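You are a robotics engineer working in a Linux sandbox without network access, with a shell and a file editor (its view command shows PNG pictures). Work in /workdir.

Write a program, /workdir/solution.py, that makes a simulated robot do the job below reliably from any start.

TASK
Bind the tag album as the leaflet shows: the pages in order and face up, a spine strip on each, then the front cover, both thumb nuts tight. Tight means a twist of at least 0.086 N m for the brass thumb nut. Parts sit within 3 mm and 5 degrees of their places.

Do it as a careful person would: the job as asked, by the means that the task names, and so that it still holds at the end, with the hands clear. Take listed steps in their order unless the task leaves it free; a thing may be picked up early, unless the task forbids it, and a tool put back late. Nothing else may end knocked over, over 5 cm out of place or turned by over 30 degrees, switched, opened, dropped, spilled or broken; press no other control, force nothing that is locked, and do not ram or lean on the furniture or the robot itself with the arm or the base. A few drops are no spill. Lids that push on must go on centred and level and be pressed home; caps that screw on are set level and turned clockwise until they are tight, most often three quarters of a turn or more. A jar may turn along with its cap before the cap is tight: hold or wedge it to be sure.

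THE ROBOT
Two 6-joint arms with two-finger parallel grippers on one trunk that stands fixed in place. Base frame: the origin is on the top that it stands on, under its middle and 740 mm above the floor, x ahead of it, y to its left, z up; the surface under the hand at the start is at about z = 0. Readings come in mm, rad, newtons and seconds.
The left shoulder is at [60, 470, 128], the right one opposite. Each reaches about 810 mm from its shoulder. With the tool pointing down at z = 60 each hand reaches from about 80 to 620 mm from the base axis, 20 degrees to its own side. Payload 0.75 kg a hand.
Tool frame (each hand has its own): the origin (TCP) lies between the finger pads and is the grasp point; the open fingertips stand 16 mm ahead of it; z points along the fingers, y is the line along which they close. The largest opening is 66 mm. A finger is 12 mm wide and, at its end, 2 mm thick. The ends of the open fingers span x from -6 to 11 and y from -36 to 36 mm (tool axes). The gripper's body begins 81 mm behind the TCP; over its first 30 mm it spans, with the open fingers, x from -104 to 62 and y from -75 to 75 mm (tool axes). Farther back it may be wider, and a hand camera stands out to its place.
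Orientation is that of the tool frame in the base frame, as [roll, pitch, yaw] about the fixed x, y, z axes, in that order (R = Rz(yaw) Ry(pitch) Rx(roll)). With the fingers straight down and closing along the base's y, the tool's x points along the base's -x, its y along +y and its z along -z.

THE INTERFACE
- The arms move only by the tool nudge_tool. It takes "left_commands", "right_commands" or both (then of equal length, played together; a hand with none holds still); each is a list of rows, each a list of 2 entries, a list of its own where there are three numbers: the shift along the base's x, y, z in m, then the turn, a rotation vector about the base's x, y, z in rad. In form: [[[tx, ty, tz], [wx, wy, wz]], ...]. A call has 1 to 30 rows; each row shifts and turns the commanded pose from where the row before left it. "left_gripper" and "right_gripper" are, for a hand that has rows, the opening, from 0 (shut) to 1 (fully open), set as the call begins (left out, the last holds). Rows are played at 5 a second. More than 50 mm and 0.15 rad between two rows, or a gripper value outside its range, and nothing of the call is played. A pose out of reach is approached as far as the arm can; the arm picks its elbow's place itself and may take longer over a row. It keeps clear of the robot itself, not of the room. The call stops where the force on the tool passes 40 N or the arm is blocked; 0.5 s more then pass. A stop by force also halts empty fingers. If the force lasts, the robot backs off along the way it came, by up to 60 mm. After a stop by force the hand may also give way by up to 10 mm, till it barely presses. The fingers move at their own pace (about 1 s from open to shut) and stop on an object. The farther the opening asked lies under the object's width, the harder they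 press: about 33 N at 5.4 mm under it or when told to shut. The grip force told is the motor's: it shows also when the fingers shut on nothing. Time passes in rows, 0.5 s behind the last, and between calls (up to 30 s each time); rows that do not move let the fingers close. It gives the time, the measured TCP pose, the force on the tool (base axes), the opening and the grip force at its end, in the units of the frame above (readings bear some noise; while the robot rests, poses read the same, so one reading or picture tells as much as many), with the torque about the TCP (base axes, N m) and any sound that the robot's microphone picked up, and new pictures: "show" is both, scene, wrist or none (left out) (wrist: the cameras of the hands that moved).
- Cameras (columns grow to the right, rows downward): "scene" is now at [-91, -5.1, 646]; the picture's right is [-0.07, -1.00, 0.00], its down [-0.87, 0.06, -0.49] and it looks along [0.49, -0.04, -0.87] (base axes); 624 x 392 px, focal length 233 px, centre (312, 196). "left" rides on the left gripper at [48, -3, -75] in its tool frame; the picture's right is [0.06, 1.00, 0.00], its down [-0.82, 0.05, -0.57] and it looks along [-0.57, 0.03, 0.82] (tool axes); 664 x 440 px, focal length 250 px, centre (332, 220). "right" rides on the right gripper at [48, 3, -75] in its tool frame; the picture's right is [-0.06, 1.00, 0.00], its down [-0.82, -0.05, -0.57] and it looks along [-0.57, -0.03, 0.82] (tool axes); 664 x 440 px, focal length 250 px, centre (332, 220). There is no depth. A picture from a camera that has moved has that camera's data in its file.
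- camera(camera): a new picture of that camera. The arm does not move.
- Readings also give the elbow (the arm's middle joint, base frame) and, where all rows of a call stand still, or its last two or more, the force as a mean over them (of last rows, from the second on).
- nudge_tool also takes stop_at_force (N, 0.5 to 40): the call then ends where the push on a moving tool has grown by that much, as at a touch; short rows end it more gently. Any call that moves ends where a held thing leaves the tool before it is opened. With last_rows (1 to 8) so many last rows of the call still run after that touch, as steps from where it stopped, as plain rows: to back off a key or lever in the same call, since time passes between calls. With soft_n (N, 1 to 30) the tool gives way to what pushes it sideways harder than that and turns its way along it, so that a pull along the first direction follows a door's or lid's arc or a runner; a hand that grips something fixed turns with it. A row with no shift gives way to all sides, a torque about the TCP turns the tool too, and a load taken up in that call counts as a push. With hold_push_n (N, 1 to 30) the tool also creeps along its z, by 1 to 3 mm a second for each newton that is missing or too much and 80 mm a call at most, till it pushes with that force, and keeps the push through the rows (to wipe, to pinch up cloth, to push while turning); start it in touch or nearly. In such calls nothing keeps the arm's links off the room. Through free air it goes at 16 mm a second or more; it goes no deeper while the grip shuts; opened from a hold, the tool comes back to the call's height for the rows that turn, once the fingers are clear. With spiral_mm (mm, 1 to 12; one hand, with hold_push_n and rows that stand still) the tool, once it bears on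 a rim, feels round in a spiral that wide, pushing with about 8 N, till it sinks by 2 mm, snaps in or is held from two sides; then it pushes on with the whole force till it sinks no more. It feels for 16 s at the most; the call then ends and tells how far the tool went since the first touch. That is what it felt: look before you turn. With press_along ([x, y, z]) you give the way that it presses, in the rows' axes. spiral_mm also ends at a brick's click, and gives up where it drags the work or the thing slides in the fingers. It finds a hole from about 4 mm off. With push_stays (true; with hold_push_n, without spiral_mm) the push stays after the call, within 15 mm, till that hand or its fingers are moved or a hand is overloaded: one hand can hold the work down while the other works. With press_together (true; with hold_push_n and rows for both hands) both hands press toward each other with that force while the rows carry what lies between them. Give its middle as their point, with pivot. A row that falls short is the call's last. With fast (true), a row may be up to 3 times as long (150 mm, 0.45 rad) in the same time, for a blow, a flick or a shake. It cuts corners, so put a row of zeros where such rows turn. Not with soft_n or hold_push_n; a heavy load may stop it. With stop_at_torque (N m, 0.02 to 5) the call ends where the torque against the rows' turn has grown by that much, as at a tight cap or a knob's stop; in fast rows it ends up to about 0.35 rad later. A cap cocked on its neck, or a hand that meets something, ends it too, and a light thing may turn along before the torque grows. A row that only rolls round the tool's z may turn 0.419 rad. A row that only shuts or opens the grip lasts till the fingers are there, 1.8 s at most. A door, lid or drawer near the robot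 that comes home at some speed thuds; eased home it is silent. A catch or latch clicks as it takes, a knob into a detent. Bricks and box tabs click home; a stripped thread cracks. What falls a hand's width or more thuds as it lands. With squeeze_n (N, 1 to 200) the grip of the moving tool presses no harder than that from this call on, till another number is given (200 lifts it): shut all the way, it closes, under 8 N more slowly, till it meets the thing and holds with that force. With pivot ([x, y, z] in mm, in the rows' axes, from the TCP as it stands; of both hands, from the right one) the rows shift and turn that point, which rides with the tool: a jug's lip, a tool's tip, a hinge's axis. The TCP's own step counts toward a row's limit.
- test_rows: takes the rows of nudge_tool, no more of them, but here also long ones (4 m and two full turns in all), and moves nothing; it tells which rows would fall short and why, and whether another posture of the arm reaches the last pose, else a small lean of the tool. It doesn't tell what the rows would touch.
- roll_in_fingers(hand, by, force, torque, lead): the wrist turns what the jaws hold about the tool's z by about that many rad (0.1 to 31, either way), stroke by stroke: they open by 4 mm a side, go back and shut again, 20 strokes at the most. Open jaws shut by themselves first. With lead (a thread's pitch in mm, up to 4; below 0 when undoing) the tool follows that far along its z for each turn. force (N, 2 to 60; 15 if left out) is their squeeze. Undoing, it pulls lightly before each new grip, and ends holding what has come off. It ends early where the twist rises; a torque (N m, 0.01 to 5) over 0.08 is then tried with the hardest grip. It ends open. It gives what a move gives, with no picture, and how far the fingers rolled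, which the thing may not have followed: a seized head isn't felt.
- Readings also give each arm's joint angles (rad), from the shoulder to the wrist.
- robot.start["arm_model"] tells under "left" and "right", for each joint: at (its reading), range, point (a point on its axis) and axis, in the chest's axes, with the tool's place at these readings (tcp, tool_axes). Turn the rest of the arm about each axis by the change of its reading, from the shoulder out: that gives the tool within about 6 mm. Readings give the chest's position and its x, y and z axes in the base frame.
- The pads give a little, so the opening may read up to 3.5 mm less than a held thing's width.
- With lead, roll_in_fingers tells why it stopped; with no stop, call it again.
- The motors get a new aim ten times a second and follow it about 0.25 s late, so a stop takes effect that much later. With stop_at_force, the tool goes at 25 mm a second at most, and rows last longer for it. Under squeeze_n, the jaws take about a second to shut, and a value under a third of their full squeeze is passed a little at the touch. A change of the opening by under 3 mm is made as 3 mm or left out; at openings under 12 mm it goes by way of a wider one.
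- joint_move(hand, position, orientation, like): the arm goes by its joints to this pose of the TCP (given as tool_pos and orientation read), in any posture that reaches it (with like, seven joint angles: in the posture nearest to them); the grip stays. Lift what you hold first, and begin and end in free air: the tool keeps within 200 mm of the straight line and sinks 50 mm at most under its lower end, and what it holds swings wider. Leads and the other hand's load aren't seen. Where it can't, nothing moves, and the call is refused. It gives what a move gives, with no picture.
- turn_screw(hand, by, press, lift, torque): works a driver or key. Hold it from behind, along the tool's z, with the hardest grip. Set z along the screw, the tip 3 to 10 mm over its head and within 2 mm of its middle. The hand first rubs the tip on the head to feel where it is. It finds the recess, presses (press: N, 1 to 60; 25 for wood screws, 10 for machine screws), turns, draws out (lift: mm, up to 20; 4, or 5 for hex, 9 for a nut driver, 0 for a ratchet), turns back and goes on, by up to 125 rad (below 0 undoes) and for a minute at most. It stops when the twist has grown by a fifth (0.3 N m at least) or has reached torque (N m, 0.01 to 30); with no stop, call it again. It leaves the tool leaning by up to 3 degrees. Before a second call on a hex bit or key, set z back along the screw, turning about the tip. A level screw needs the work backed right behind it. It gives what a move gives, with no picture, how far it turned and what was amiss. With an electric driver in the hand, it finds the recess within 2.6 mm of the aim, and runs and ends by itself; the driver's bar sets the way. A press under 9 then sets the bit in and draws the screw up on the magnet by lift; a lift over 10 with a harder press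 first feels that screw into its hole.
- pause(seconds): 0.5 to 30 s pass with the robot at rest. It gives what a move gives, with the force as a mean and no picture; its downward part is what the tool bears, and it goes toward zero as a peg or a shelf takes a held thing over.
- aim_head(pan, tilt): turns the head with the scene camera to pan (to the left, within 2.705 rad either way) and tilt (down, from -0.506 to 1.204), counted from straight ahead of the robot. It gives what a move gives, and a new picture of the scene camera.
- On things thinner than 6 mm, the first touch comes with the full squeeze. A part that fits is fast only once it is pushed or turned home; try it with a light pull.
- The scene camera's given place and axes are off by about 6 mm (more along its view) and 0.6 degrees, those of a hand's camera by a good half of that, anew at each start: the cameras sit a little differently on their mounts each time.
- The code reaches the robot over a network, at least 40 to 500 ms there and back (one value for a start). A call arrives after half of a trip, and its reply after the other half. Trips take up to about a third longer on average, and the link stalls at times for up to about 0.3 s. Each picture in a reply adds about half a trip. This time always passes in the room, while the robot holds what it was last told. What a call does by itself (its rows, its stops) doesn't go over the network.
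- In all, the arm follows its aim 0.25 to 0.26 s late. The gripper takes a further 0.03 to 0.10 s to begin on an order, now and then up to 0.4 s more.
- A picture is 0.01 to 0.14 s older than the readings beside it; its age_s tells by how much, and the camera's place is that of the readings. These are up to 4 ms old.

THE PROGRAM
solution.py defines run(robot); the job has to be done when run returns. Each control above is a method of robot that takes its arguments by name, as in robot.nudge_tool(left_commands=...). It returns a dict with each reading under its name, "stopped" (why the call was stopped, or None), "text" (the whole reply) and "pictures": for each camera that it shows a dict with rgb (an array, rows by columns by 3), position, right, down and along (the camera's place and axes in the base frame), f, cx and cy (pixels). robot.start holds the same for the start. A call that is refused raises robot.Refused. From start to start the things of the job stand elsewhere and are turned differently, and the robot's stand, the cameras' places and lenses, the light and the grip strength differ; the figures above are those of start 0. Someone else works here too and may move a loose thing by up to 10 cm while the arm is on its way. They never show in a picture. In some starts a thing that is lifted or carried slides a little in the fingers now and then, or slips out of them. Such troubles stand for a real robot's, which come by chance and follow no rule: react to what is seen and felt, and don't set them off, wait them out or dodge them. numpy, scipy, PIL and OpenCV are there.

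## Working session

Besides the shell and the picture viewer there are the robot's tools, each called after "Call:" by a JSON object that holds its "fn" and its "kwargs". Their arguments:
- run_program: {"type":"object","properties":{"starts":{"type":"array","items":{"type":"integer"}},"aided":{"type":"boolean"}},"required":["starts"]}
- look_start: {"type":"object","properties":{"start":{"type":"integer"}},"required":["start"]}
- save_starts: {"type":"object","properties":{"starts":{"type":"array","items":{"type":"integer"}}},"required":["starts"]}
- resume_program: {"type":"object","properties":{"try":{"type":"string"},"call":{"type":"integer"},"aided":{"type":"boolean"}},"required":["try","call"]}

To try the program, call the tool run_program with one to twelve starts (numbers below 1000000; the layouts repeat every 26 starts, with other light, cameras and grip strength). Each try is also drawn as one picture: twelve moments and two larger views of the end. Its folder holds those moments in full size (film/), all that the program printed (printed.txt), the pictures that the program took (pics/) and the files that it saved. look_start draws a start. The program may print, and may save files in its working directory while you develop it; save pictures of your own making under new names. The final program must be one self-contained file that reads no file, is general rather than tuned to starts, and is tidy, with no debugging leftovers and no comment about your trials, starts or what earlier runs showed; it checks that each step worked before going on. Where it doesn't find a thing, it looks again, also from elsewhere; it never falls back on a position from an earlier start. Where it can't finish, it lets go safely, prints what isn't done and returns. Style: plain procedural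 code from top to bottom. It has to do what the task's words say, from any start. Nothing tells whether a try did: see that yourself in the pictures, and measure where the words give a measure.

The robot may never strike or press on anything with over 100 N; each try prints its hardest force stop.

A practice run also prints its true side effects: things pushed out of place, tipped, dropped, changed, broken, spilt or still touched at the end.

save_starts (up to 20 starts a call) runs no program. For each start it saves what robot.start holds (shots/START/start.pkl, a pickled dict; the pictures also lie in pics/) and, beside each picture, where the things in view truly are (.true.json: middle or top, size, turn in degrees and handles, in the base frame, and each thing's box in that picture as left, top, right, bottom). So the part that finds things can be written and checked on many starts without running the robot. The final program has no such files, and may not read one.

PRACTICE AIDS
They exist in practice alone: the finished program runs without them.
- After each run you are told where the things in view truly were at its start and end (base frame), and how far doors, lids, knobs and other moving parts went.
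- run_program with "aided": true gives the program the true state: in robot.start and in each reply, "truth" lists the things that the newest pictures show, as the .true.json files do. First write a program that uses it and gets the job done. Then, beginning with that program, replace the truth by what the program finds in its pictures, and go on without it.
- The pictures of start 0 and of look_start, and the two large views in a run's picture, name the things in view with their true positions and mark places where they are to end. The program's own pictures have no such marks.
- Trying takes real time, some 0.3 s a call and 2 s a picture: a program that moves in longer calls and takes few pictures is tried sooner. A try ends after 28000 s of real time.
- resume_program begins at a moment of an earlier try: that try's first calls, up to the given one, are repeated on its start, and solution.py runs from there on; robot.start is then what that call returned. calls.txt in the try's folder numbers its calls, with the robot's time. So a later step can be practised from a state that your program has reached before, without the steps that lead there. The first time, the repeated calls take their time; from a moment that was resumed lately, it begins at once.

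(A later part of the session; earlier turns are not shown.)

View /workdir/pics/m.png

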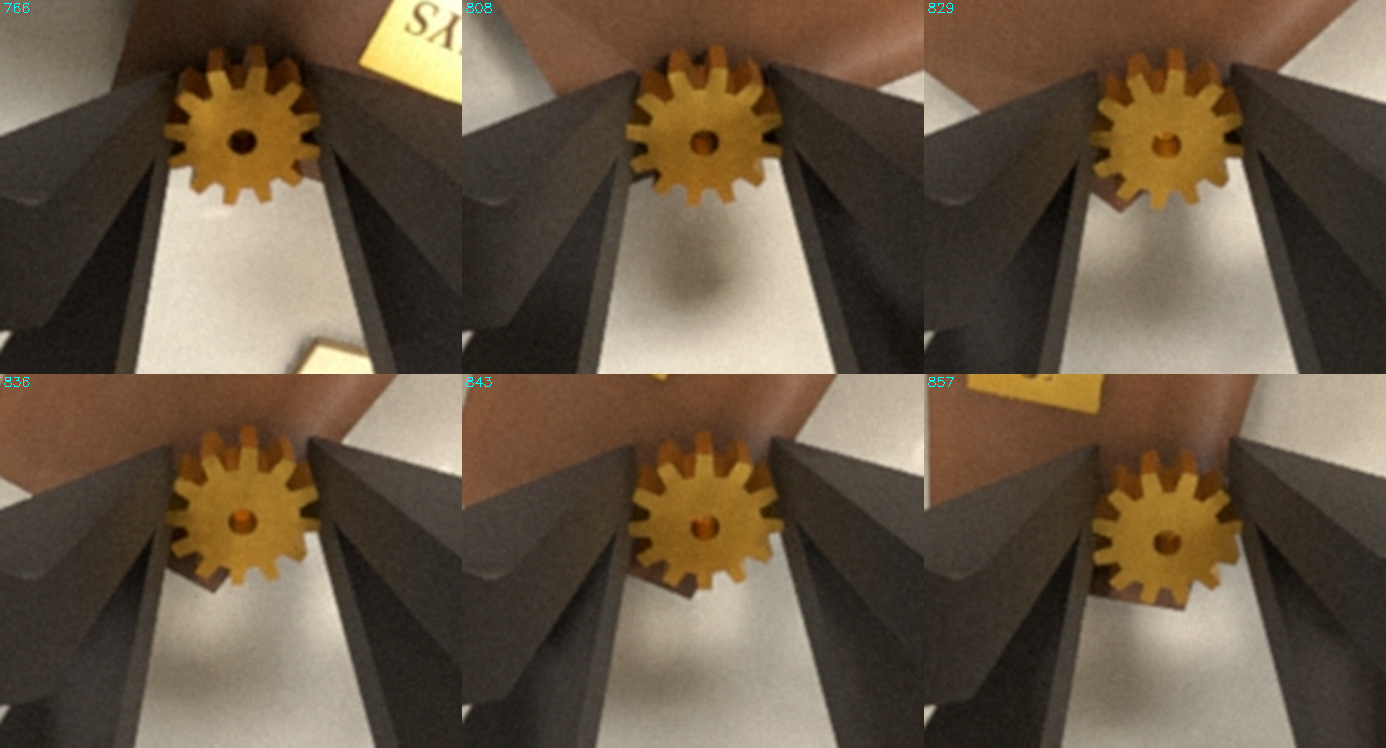

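```bash
cd /workdir && ls && ls src && wc -l src/* && cat mk.sh mkexp.py && cat src/a_head.py src/b_arm.py
```

```text
an1.py
an2.py
an3.py
an4.py
an5.py
an6.py
an7.py
ins.py
kin5.pkl
ld.py
lf.py
mk.sh
mkexp.py
mont.py
off.py
pics
plot.py
rect.py
runs
sh.py
shots
solution.py
src
st.py
start0
t1.py
t2.py
t3.py
tab.py
vis0.py
a_head.py
b_arm.py
c_eye.py
d_job.py
e1.py
e2.py
e2lib.py
e3.py
t_id.py
t_motion.py
z_dev.py
  114 src/a_head.py
  174 src/b_arm.py
  289 src/c_eye.py
  334 src/d_job.py
   35 src/e1.py
   74 src/e2.py
   56 src/e2lib.py
   76 src/e3.py
   21 src/t_id.py
   34 src/t_motion.py
   89 src/z_dev.py
 1296 total
#!/bin/bash
# mk.sh [extra]: development build; mk.sh final: the clean file
cd /workdir
if [ "$1" = final ]; then cat src/a_head.py src/b_arm.py src/c_eye.py src/d_job.py > solution.py
else cat src/a_head.py src/b_arm.py src/c_eye.py src/d_job.py src/z_dev.py $1 > solution.py; fi
python3 -c "import ast;ast.parse(open('/workdir/solution.py').read())"
import sys,base64,zlib,subprocess,pickle,glob
# mkexp.py RUNKEY CALL file.py : dev build that restores the job's state of that call and runs file's _go(robot)
d=sorted(glob.glob(f'runs/*{sys.argv[1]}*'))[-1];D=pickle.load(open(d+'/dev.pkl','rb'))
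n=int(sys.argv[2]);blob=base64.b64encode(zlib.compress(D['states'][n])).decode()
open('/tmp/extra.py','w').write(open(sys.argv[3]).read()+f'''
def _experiment(robot):
    import base64, zlib
    _D.n = {n}
    _restore(robot, zlib.decompress(base64.b64decode("{blob}")))
    _go(robot)
''')
subprocess.run(['./mk.sh','/tmp/extra.py']);print(d)
"""Binds the tag album: pages and spine strips onto the posts, then the cover and both thumb nuts.

Lengths are in mm and angles in rad. Poses are 4 x 4 matrices. A part's frame lies in the middle
of its top face, x along it, y towards its spine, z up. The album's frame is that of its back.
"""
from types import SimpleNamespace

import cv2
import numpy as np
from scipy.optimize import least_squares
from scipy.spatial.transform import Rotation

DEG = np.pi / 180

# The robot
JOINTS = [0, 1, 3, 4, 5, 6]
FRICTION = np.array([0.004, 0.012, 0.005, 0.0025, 0.0, 0.005])  # how far each joint trails its aim
FULL_OPENING = 66.0
FINGERTIP = 16.0
PAD_MIDDLE = 3.0
CAMERA_TURN = {"left": (-28.08, -26.44, 83.57), "right": (-26.86, -28.55, 90.16)}  # degrees
FINGER = np.array([(14.36, 13.13, -10), (9.18, 1.97, 15.66), (7.4, 0.13, 15.44), (-0.59, 0.19, 15.66),
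                   (-22.3, 6.16, -45)])  # a shut finger's outline as the hand's camera sees it

# The album, as the leaflet shows it
ORDER = ["teal page", "strip", "cream page", "strip", "red page", "strip", "blue page", "strip", "cover"]
POSTS = np.array([(-42.0, 17.0), (42.0, 17.0)])
POST_RADIUS = 2.5
FLAT_RADIUS = 1.55
POST_HEIGHT = 36.0
BACK_TOP = 9.0
RAIL_TOP = 14.0
BOARD_TOP = 6.0
LAYER = 3.0

# Bounds of log(red / green), log(blue / green), their sum and log(green), each less that of the table
COLOURS = {
    "teal": ((-1.2, -0.16, -9, -0.9), (-0.25, 0.14, 9, 0.4)),
    "cream": ((-0.1, -0.14, -9, 0.6), (0.03, 0.16, 9, 2.0)),
    "red": ((0.42, -0.25, -9, -1.4), (1.3, 0.08, 9, 0.1)),
    "blue": ((-0.7, 0.22, -9, -1.2), (-0.17, 0.7, 9, 0.2)),
    "brown": ((0.18, -0.33, 0.03, -1.8), (0.42, -0.02, 9, -0.6)),
    "black": ((-0.15, -0.08, -9, -3.0), (0.1, 0.3, 9, -1.1)),
    "brass": ((-0.05, -3.0, -9, -1.0), (0.6, -0.55, 9, 1.0)),
}

job = SimpleNamespace()


class Trouble(Exception):
    """A step could not be finished."""


# ---------------------------------------------------------------- poses

def frame(position=(0, 0, 0), turn=(0, 0, 0)):
    pose = np.eye(4)
    pose[:3, :3] = cv2.Rodrigues(np.array(turn, float))[0]
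    pose[:3, 3] = position
    return pose


def shift(x=0.0, y=0.0, z=0.0):
    return frame((x, y, z))


def lying(x, y, z, yaw):
    return frame((x, y, z), (0, 0, yaw))


def pointing_down(x, y, z, yaw):
    return lying(x, y, z, yaw) @ frame(turn=(0, np.pi, 0))


def spin(angle):
    return frame(turn=(0, 0, angle))


def yaw_of(pose):
    return np.arctan2(pose[1, 0], pose[0, 0])


def tilt_of(pose):
    return np.arccos(np.clip(pose[2, 2], -1, 1))


def levelled(pose):
    return lying(*pose[:3, 3], yaw_of(pose))


def wrap(angle):
    return (angle + np.pi) % (2 * np.pi) - np.pi


def inverse(pose):
    return np.linalg.inv(pose)


def carry(pose, points):
    return np.asarray(points, float) @ pose[:3, :3].T + pose[:3, 3]


def length(vectors):
    return np.linalg.norm(vectors, axis=-1)


def gap(goal, pose):
    """The shift and the turn, in the outer frame's axes, that lead from pose to goal."""
    turn = Rotation.from_matrix(goal[:3, :3] @ pose[:3, :3].T).as_rotvec()
    return np.r_[goal[:3, 3] - pose[:3, 3], turn]


def apart(pose, other):
    return length(pose[:2, 3] - other[:2, 3])


# ---------------------------------------------------------------- arms

def make_arm(name, start):
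    model = start["arm_model"][name]
    side = 1 if name == "left" else -1
    chest = np.array(start["chest position"], float)
    axes = np.array(model["axis"], float)[JOINTS]
    arm = SimpleNamespace(
        name=name, side=side, at=np.array(model["at"])[JOINTS], axes=axes / length(axes)[:, None],
        home=frame(model["tcp"] + chest, Rotation.from_matrix(np.transpose(model["tool_axes"])).as_rotvec()),
        points=np.array(model["point"])[JOINTS] + chest, limits=np.array(model["range"])[JOINTS],
        mount=frame((48, -3 * side, -75), np.array(CAMERA_TURN[name]) * DEG), table_tone=np.zeros(4),
        offsets=np.zeros(6), lean=np.zeros(6))
    read_arm(arm, start)
    told = chain(arm, arm.q)[0]
    upright = pointing_down(*told[:3, 3], 0)
    arm.aim = solve(arm, upright, arm.q) if length(gap(upright, told)[3:]) < 4 * DEG else arm.q.copy()
    arm.sag = arm.aim - arm.q
    return arm


def chain(arm, q):
    """The tool's pose and its Jacobian at these joint angles."""
    pose, axes, points = np.eye(4), [], []
    for axis, point, angle in zip(arm.axes, arm.points, q - arm.at):
        axes.append(pose[:3, :3] @ axis)
        points.append(carry(pose, point))
        link = frame(turn=axis * angle)
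        link[:3, 3] = point - link[:3, :3] @ point
        pose = pose @ link
    pose = pose @ arm.home
    return pose, np.vstack([np.cross(axes, pose[:3, 3] - np.array(points)).T, np.transpose(axes)])


def solve(arm, goal, q):
    """The joint angles near q that give this tool pose."""
    for _ in range(60):
        pose, jacobian = chain(arm, q)
        step = np.linalg.lstsq(jacobian, gap(goal, pose), rcond=1e-7)[0]
        q = q + step / max(1, np.abs(step).max() / 0.3)
        if np.abs(step).max() < 1e-5:
            break
    return q


def joints_for(arm, goal):
    """The joint readings at which the tool truly has this pose, or None if it is out of reach."""
    q = solve(arm, goal, arm.q + arm.offsets)
    missed = np.abs(gap(goal, chain(arm, q)[0])).max() > 0.05
    q = q - arm.offsets
    q[5] = wrap(q[5])
    if missed or np.any(q < arm.limits[:, 0] + 0.04) or np.any(q > arm.limits[:, 1] - 0.04):
        return None
    return q


def tool(arm):
    return chain(arm, arm.q + arm.offsets)[0]


def read_arm(arm, reply):
    told = frame(reply[arm.name + "_tool_pos"],
                 Rotation.from_euler("xyz", reply[arm.name + "_orientation"]).as_rotvec())
    arm.q = solve(arm, told, np.array(reply[arm.name + "_joint angles"])[JOINTS])
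    arm.opening = reply[arm.name + "_grip_width"]


def note(reply):
    job.reply = reply
    for arm in job.arms:
        read_arm(arm, reply)
    return reply


def play(arm, aims, **options):
    """Sends joint aims as rows. Tells why the motion was stopped, if it was."""
    for first in range(0, len(aims), 30):
        part = aims[first:first + 30]
        poses = [chain(arm, q)[0] for q in [arm.aim] + part]
        steps = [gap(after, before) for before, after in zip(poses, poses[1:])]
        rows = [[(step[:3] / 1000).tolist(), step[3:].tolist()] for step in steps]
        reply = note(job.robot.nudge_tool(**{arm.name + "_commands": rows}, **options))
        arm.aim = part[-1]
        if reply["stopped"]:
            arm.aim = arm.q + arm.sag
            return reply["stopped"]
    return None


def plan(arm, goals, pace):
    """Joint readings along straight lines through the goals, easing in and out of each."""
    path, start = [], arm.q
    for goal in goals:
        end = joints_for(arm, goal)
        if end is None:
            raise Trouble(f"the {arm.name} hand cannot reach {goal[:3, 3].round()}")
        origin = chain(arm, start + arm.offsets)[0][:3, 3]
        rows = max(length(goal[:3, 3] - origin) / pace, np.abs(end - start).sum() / 0.2,
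                   abs(end[5] - start[5]) / 0.085)
        count = int(np.ceil(1.3 * rows)) + 1
        speed = np.minimum(1, np.minimum(np.arange(1, count + 1), np.arange(count, 0, -1)) / (1 + count / 5))
        for share in np.cumsum(speed) / speed.sum():
            q = start + share * (end - start) + arm.offsets
            pose = chain(arm, q)[0]
            pose[:3, 3] = origin + share * (goal[:3, 3] - origin)
            path.append(solve(arm, pose, q) - arm.offsets)
        start = end
    return path


def go(arm, *goals, pace=35, **options):
    """Moves through the goals, with each joint's aim led ahead by its friction."""
    aims, turned, last = [], arm.q, arm.q
    moved = np.zeros(6, bool)
    for q in plan(arm, goals, pace):
        way = np.sign(q - last)
        arm.lean = np.where(np.abs(q - turned) > 0.002, way, arm.lean)
        turned = np.where(way == arm.lean, q, turned)
        moved |= np.abs(q - arm.q) > 0.02
        aims.append(q + arm.sag + arm.lean * FRICTION)
        last = q
    stopped = play(arm, aims + aims[-1:], **options)
    if stopped:
        raise Trouble(f"the {arm.name} arm was stopped: {stopped}")
    arm.sag = np.where(moved, arm.aim - arm.q - arm.lean * FRICTION, arm.sag)


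def miss_at(arm, goal, point):
    """How far a point of the tool is from where it is to be."""
    pose = tool(arm)
    return np.r_[carry(goal, point) - carry(pose, point), gap(goal, pose)[3:]]


def step_down(arm, miss, point, drop, within):
    """One step of a descent. The wrist makes up for errors too small to move the big joints for."""
    pose, jacobian = chain(arm, arm.q + arm.offsets)
    jacobian[:3] += np.cross(jacobian[3:].T, pose[:3, :3] @ point).T
    levers = np.maximum(length(jacobian[:3].T), 45)
    fix = np.linalg.solve(jacobian, miss * (1, 1, 0, 1, 1, 1))
    large = np.abs(fix) * levers > 2.5
    fix[:3] *= (large[0], large[1:3].any(), large[1:3].any())
    flat = [0, 1, 5]
    fix[3:] = np.linalg.solve(jacobian[flat, 3:], miss[flat] - jacobian[flat, :3] @ fix[:3])
    fix[[3, 5]] *= (np.abs(fix) * levers > 0.7 * within)[[3, 5]]
    step = 0.6 * fix + np.linalg.solve(jacobian, (0, 0, -drop, 0, 0, 0))
    lean = np.where(np.abs(step) * levers > 0.15, np.sign(step), arm.lean)
    aim = arm.aim + step + (lean - arm.lean) * FRICTION
    arm.lean = lean
    rows = int(max(drop / 4, np.abs(aim - arm.aim).sum() / 0.1)) + 1
    stopped = play(arm, list(np.linspace(arm.aim, aim, rows + 1)[1:]) + [aim])
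    if stopped:
        raise Trouble(f"the {arm.name} arm was stopped: {stopped}")


def descend(arm, goal, point=(0, 0, 0), within=1.0, gate=7.0):
    """Comes steadily down on the goal, lined up from the gate's height on. Tells whether it got there."""
    waits, owed = 0, 0.0
    while owed < 9:
        miss = miss_at(arm, goal, point)
        height = -miss[2]
        if height < 0.7:
            return True
        drop = np.clip(0.7 * (height - gate), min(2.2, height + 0.3), 12)
        if max(length(miss[:2]), abs(miss[5]) * 45) > within and abs(height - gate) < 2.5 and waits < 7:
            drop, waits = 0.3, waits + 1
        step_down(arm, miss, point, drop, within)
        owed = max(0, owed + drop - height - miss_at(arm, goal, point)[2])
    return False


def set_grip(arm, opening, squeeze=200):
    play(arm, [arm.aim] * 7, squeeze_n=squeeze, **{arm.name + "_gripper": min(1.0, opening / FULL_OPENING)})
```

```bash
cd /workdir && cat src/c_eye.py
```

```text
# ---------------------------------------------------------------- shapes

def circle(centre, radius, count=20):
    angles = np.arange(count) * 2 * np.pi / count
    return np.array(centre) + radius * np.c_[np.cos(angles), np.sin(angles)]


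def rectangle(long, wide):
    return np.array([(-1, -1), (1, -1), (1, 1), (-1, 1)]) * (long / 2, wide / 2)


def gear(teeth=12, tip=12.55, root=9.5, half=1.4):
    tooth = [(root, -half, 0), (tip, -half, 0), (tip, half, 0), (root, half, 0)]
    return np.vstack([carry(spin(2 * np.pi * (k + 0.5) / teeth), tooth)[:, :2] for k in range(teeth)])


def make_shape(outline, holes, thickness, colour, lies_on, symmetry):
    """An upright prism, with a map of the distance to its edge (below 0 inside, 5 cells a mm)."""
    rings = [np.array(outline, float)] + [hole[::-1] for hole in holes]
    solid = np.zeros((901, 901), np.uint8)
    cv2.fillPoly(solid, [np.int32(np.round((ring * 5 + 450) * 16)) for ring in rings], 1, shift=4)
    depth = (cv2.distanceTransform(1 - solid, cv2.DIST_L2, 5) - cv2.distanceTransform(solid, cv2.DIST_L2, 5)) / 5
    points, along = [], []
    for ring in rings:
        for start, end in zip(ring, np.roll(ring, -1, axis=0)):
            count = max(1, int(length(end - start) / (1.3 if colour == "brass" else 2.2)))
            points += [start + (end - start) * (k + 0.5) / count for k in range(count)]
            along += [(end - start) / length(end - start)] * count
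    return SimpleNamespace(points=np.pad(points, ((0, 0), (0, 1))), along=np.pad(along, ((0, 0), (0, 1))),
                           depth=depth, thickness=thickness, colour=colour, top=lies_on + thickness,
                           size=np.ptp(rings[0], axis=0), symmetry=symmetry)


def make_shapes():
    tag = [(-56, -27), (65, -27), (65, 27), (-56, 27), (-65, 18), (-65, -18)]
    holes = [circle(post, 3) for post in POSTS]
    shapes = {colour + " page": make_shape(tag, holes, LAYER, colour, RAIL_TOP, 1)
              for colour in ("teal", "cream", "red", "blue")}
    shapes["cover"] = make_shape(tag, holes, LAYER, "brown", RAIL_TOP, 1)
    shapes["strip"] = make_shape(rectangle(112, 16), [hole - (0, 17) for hole in holes], LAYER, "black", RAIL_TOP, 2)
    shapes["back"] = make_shape(rectangle(130, 54), [], BACK_TOP, "brown", 0, 2)
    shapes["nut"] = make_shape(gear(), [circle((0, 0), 2.25)], 13, "brass", BOARD_TOP, 12)
    return shapes


def depth_in(shape, points):
    cells = np.clip(np.round(points[..., :2] * 5 + 450), 0, 900).astype(int)
    return shape.depth[cells[..., 1], cells[..., 0]]


def shape_edges(shape, eye):
    """Points on a shape's silhouette from this eye, with the directions along it and out of it."""
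    outward = np.cross(shape.along, (0, 0, 1))
    facing = ((eye - shape.points) * outward).sum(axis=1) > 0
    points = shape.points - np.outer(facing, (0, 0, shape.thickness))
    rays = (eye - points) / (eye - points)[:, 2:]
    through = np.where(facing, 1, -1)[:, None] * shape.thickness * rays
    free = np.all([depth_in(shape, points + share * through) > -0.25 for share in (0.2, 0.4, 0.7, 1)], axis=0)
    return points[free], shape.along[free], outward[free]


def post_edges(post, eye):
    """The silhouette of a post's threaded end, followed by the rim of the flat on top of it."""
    towards = eye[:2] - post
    bearing = np.arctan2(towards[1], towards[0])
    half = np.arccos(min(1, POST_RADIUS / length(towards)))
    chamfer = POST_RADIUS - FLAT_RADIUS
    spots = [(angle, POST_RADIUS, chamfer, False) for angle in np.linspace(half, 2 * np.pi - half, 12)]
    spots += [(angle, POST_RADIUS, below, True) for angle in (-half, half) for below in np.linspace(2, 7, 6)]
    spots += [(angle, FLAT_RADIUS, 0, False) for angle in np.arange(12) * 30 * DEG]
    angle, radius, below, upright = np.array(spots, float).T
    outward = np.c_[np.cos(bearing + angle), np.sin(bearing + angle), np.zeros(len(spots))]
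    points = np.r_[post, POST_HEIGHT] + radius[:, None] * outward - np.outer(below, (0, 0, 1))
    return points, np.where(upright[:, None] > 0, (0, 0, 1), np.cross((0, 0, 1), outward)), outward


def finger_edges(opening):
    points, along, outward = [], [], []
    for side in (-1, 1):
        corners = (FINGER + (0, opening / 2, 0)) * (1, side, 1)
        for k, count, out in ((0, 14, (1, 0, 0)), (2, 5, (0, -side, 0)), (3, 20, (0, -side, 0))):
            edge = corners[k + 1] - corners[k]
            points += [corners[k] + share * edge for share in np.linspace(0.13, 0.87, count)]
            along += [edge / length(edge)] * count
            outward += [out] * count
    return np.array(points), np.array(along), np.array(outward, float)


# ---------------------------------------------------------------- pictures

def make_view(picture, pose, table_tone):
    rgb = np.float32(picture["rgb"])
    red, green, blue = cv2.split(np.log(cv2.GaussianBlur(rgb, (0, 0), 0.6) + 8))
    tone = np.dstack([red - green, blue - green, red + blue - 2 * green, green])
    clear = np.zeros(rgb.shape[:2], np.float32)
    clear[3:-3, 3:-3] = 1
    return SimpleNamespace(rgb=rgb, tone=tone - np.float32(table_tone), clear=clear, pose=pose, f=picture["f"],
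                           centre=np.array([picture["cx"], picture["cy"]]) - 0.5)


def project(view, points):
    local = carry(inverse(view.pose), points)
    return local[..., :2] / np.maximum(local[..., 2:], 1) * view.f + view.centre


def sample(image, pixels):
    return cv2.remap(image, np.float32(pixels), None, cv2.INTER_LINEAR)


def plane(centre, reach, height, cell):
    x, y = np.meshgrid(np.arange(-reach[0], reach[0] + 0.1, cell), np.arange(-reach[1], reach[1] + 0.1, cell))
    return np.dstack([x + centre[0], y + centre[1], np.full(x.shape, height)])


def bare_table_tone(view):
    """The colour of the table just in front of the trunk."""
    pixels = project(view, plane((140, 0), (50, 130), 0, 4))
    return np.median(sample(view.tone, pixels)[sample(view.clear, pixels) > 0.99], axis=0)


def scene_view():
    picture = job.robot.camera(camera="scene")["pictures"]["scene"]
    axes = np.transpose([picture["right"], picture["down"], picture["along"]])
    view = make_view(picture, frame(picture["position"], Rotation.from_matrix(axes).as_rotvec()), np.zeros(4))
    view.tone -= bare_table_tone(view)
    return view


def hand_view(arm):
    play(arm, [arm.aim], show="wrist")
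    view = make_view(job.reply["pictures"][arm.name], tool(arm) @ arm.mount, arm.table_tone)
    rows, columns = view.clear.shape
    for side, border in ((-1, 0), (1, columns)):
        corners = (FINGER + (0, arm.opening / 2, 0)) * (1, side, 1)
        corners[0] += 0.6 * (corners[0] - corners[1])
        pixels = project(view, carry(tool(arm), corners))
        rest = [(pixels[-1, 0], rows), (border, rows), (border, 198), (pixels[0, 0], 198)]
        outline = [np.int32(np.round(np.vstack([pixels, rest])))]
        cv2.fillPoly(view.clear, outline, 0)
        cv2.polylines(view.clear, outline, True, 0, 9)
    return view


def likeness(view, colour):
    """How well each pixel fits a colour, from 0 to 1."""
    low, high = np.float32(COLOURS[colour])
    beyond = np.maximum(np.maximum(low - view.tone, view.tone - high), 0) / np.float32([0.05, 0.06, 0.05, 0.35])
    return np.exp(-0.5 * (beyond[..., :3] ** 2).sum(axis=2)) / (1 + beyond[..., 3] ** 2)


def locate(view, shape, centre, reach, height, cell):
    """Level poses at which the picture shows a patch of this shape and colour, the best first."""
    half = np.ceil((length(shape.size) / 2 + 9) / cell) * cell
    grid = plane(centre, np.add(reach, half), height, cell)
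    patch = sample(likeness(view, shape.colour) * view.clear, project(view, grid))
    yaws = np.arange(0, 2 * np.pi / max(2, shape.symmetry), 5 * DEG)
    scores = []
    for yaw in yaws:
        depth = depth_in(shape, carry(spin(-yaw), plane((0, 0), (half, half), 0, cell)))
        inside, around = depth < -0.5, (depth > 2) & (depth < 9)
        scores.append(cv2.filter2D(patch, -1, np.float32(inside / inside.sum() - around / around.sum())))
    best = np.max(scores, axis=0) * np.all(np.abs(grid[..., :2] - centre) <= reach, axis=2)
    found, floor = [], best.max() / 3
    while best.max() > max(0.1, floor) and len(found) < 6:
        at = np.unravel_index(best.argmax(), best.shape)
        pose = lying(*grid[at], yaws[np.argmax([score[at] for score in scores])])
        found.append(pose)
        best[np.all(np.abs(carry(inverse(pose), grid)[..., :2]) < 0.9 * shape.size, axis=2)] = 0
    return found


def locate_bores(view, near, reach):
    """Poses in the plane of near at which the picture shows a dark spot in an evenly bright disc."""
    grid = plane((0, 0), (reach + 9, reach + 9), 0, 0.5)
    pixels = project(view, carry(near, grid))
    light, clear = sample(view.tone[..., 3], pixels), sample(view.clear, pixels)
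    radius = length(plane((0, 0), (7, 7), 0, 0.5))
    bore, disc = np.float32(radius < 1.6), np.uint8((radius > 3.8) & (radius < 7))
    depth = cv2.erode(light + 9 * (1 - clear), disc) - cv2.filter2D(light, -1, bore / bore.sum())
    depth *= (cv2.erode(clear, np.uint8(radius < 4)) > 0.99) & (length(grid) < reach)
    found = []
    while depth.max() > 0.25 and len(found) < 6:
        at = grid[np.unravel_index(depth.argmax(), depth.shape)]
        found.append(near @ shift(*at))
        depth[length(grid - at) < 12] = 0
    return found


def edge_pixels(view, pose, points, along, outward):
    """Where a model's edge points fall in the picture, and the directions out of the model there."""
    pixels = project(view, carry(pose, points))
    normals = (project(view, carry(pose, points + 0.1 * along)) - pixels)[:, ::-1] * (1, -1)
    away = ((project(view, carry(pose, points + 0.1 * outward)) - pixels) * normals).sum(axis=1)
    return pixels, normals * (np.where(away < 0, -1, 1) / np.maximum(length(normals), 1e-9))[:, None]


def find_edges(view, alike, pixels, normals, reach):
    """How far along each normal the colour ends, and how sharply."""
    steps = np.arange(-reach - 2, reach + 2.01, 0.25)
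    lines = pixels[:, None] + normals[:, None] * steps[:, None]
    beside = 0.7 * (normals[:, ::-1] * (1, -1))[:, None]
    colours = (sample(view.rgb, lines - beside) + sample(view.rgb, lines) + sample(view.rgb, lines + beside)) / 3
    alike, clear = sample(alike, lines), sample(view.clear, lines) > 0.99
    slope = length(colours[:, 11:-5] - colours[:, 5:-11])
    ending = np.clip(0.2 + alike[:, :-16] - alike[:, 16:], 0, 1)
    peak = np.pad((slope[:, 1:-1] >= slope[:, :-2]) & (slope[:, 1:-1] >= slope[:, 2:]), ((0, 0), (1, 1)))
    score = np.sqrt(slope) * ending * peak * clear[:, 8:-8] * np.exp(-(steps[8:-8] / reach) ** 2)
    rows, at = np.arange(len(pixels)), np.clip(score.argmax(axis=1), 1, score.shape[1] - 2)
    before, top, after = slope[rows, at - 1], slope[rows, at], slope[rows, at + 1]
    between = np.clip(0.5 * (before - after) / np.minimum(before - 2 * top + after, -1e-6), -1, 1)
    return steps[8:-8][at] + 0.25 * between, top * (score[rows, at] > 0)


def fit(view, guess, edges, colour, spread, reaches):
    """Moves a model onto the picture's edges. Gives its pose and the share of edges that agree.

    spread tells how far the guess may be off, in its own axes: x, y, z in mm, then in degrees.
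    """
    alike, pose, share = likeness(view, colour) if colour else view.clear * 0, guess, 0.0
    firmness = 1 / (np.array(spread) * (1, 1, 1, DEG, DEG, DEG)) ** 2
    for reach in reaches:
        points, along, outward = edges(carry(inverse(pose), view.pose[:3, 3]))
        pixels, normals = edge_pixels(view, pose, points, along, outward)
        shown = sample(view.clear, pixels[None])[0] > 0.99
        if shown.sum() < 12:
            return guess, 0.0
        points, pixels, normals = points[shown], pixels[shown], normals[shown]
        offsets, sharpness = find_edges(view, alike, pixels, normals, reach)
        targets = pixels + normals * offsets[:, None]
        scale = max(0.4, reach / 4)
        for _ in range(4):
            to_camera = inverse(view.pose) @ pose
            local = carry(to_camera, points)
            errors = ((targets - project(view, carry(pose, points))) * normals).sum(axis=1)
            rates = np.c_[normals, -(normals * local[:, :2]).sum(axis=1) / local[:, 2]] * view.f / local[:, 2:]
            rates = rates @ to_camera[:3, :3]
            rates = np.c_[rates, np.cross(points, rates)]
            weights = (sharpness > 9) / (scale ** 2 + errors ** 2) / 2
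            strayed = gap(inverse(guess) @ pose, np.eye(4))
            change = np.linalg.solve(rates.T @ (rates * weights[:, None]) + np.diag(firmness),
                                     rates.T @ (weights * errors) - firmness * strayed)
            pose = pose @ frame(change[:3], change[3:])
        share = np.mean((sharpness > 9) & (np.abs(errors) < 0.8))
    return pose, share


def fit_shape(view, shape, guess, spread, reaches):
    if shape.colour == "brass":  # it glares, so only the rim of its top face is to be trusted
        rim = shape.points, shape.along, np.cross(shape.along, (0, 0, 1))
        return fit(view, guess, lambda eye: rim, None, spread, reaches)
    return fit(view, guess, lambda eye: shape_edges(shape, eye), shape.colour, spread, reaches)


def post_scores(view, brass, album, post, shifts):
    """How much the picture looks like a post's end at each shift from where it is expected."""
    pixels, normals = edge_pixels(view, album, *post_edges(post, carry(inverse(album), view.pose[:3, 3])))
    tip = np.r_[post, POST_HEIGHT]
    moved = project(view, carry(album, tip + shifts)) - project(view, carry(album, tip))
    spots = pixels + moved.reshape(-1, 1, 2)
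    clear = sample(view.clear, spots)
    slope = length(sample(view.rgb, spots + 0.6 * normals) - sample(view.rgb, spots - 0.6 * normals))
    flat = spots[:, 24:]
    around = np.sort(sample(view.rgb, flat + 1.5 * normals[24:])[..., 1], axis=1)[:, -2]
    glare = np.clip((sample(view.rgb, flat.mean(axis=1, keepdims=True))[:, 0, 1] - around) / 18, 0, 1)
    inside = sample(brass, spots - 1.1 * normals)
    inside[:, :12] = np.maximum(inside[:, :12], glare[:, None])
    ending = ((inside - sample(brass, spots + 1.8 * normals)) * clear)[:, :24].mean(axis=1)
    scores = ((np.sqrt(slope / 40) * clear).mean(axis=1) + 0.3 * glare) * np.clip(0.2 + 1.5 * ending, 0, 1)
    return scores.reshape(shifts.shape[:-1])


def fit_posts(view, album, reach, twist=1.0, sure=1.5, bare=(1, 1)):
    """Moves the album's pose by up to reach so that it fits both post ends. Tells how well each is seen."""
    brass = likeness(view, "brass")
    shifts = np.zeros((2, 3))
    for span, heights in ((reach, np.linspace(-2, 2, 5) * sure), (0.25 + reach / 20, np.linspace(-0.6, 0.6, 7) * sure)):
        steps = np.linspace(-span, span, 41)
        grid = np.stack(np.meshgrid(heights, steps, steps, indexing="ij"), axis=-1)[..., [1, 2, 0]]
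        first, second = (bare[k] * post_scores(view, brass, album, POSTS[k], grid + shifts[k]) for k in (0, 1))
        turn = (shifts[1, 1] + steps - shifts[0, 1] - steps[:, None]) / np.ptp(POSTS[:, 0]) / DEG
        doubt = ((grid[..., :1] + shifts[0, 0]) / reach) ** 2 + ((grid[..., 2:] + shifts[0, 2]) / sure) ** 2
        total = first[..., None] + second[..., None, :] - 0.03 * (doubt + (turn / twist) ** 2)
        z, x, one, two = np.unravel_index(total.argmax(), total.shape)
        shifts = shifts + grid[z, x, [one, two]]
    middle = np.r_[POSTS.mean(axis=0), 0]
    moved = frame(middle + shifts.mean(axis=0), (0, 0, turn[one, two] * DEG)) @ frame(-middle)
    return album @ moved, np.array([first[z, x, one], second[z, x, two]])
```

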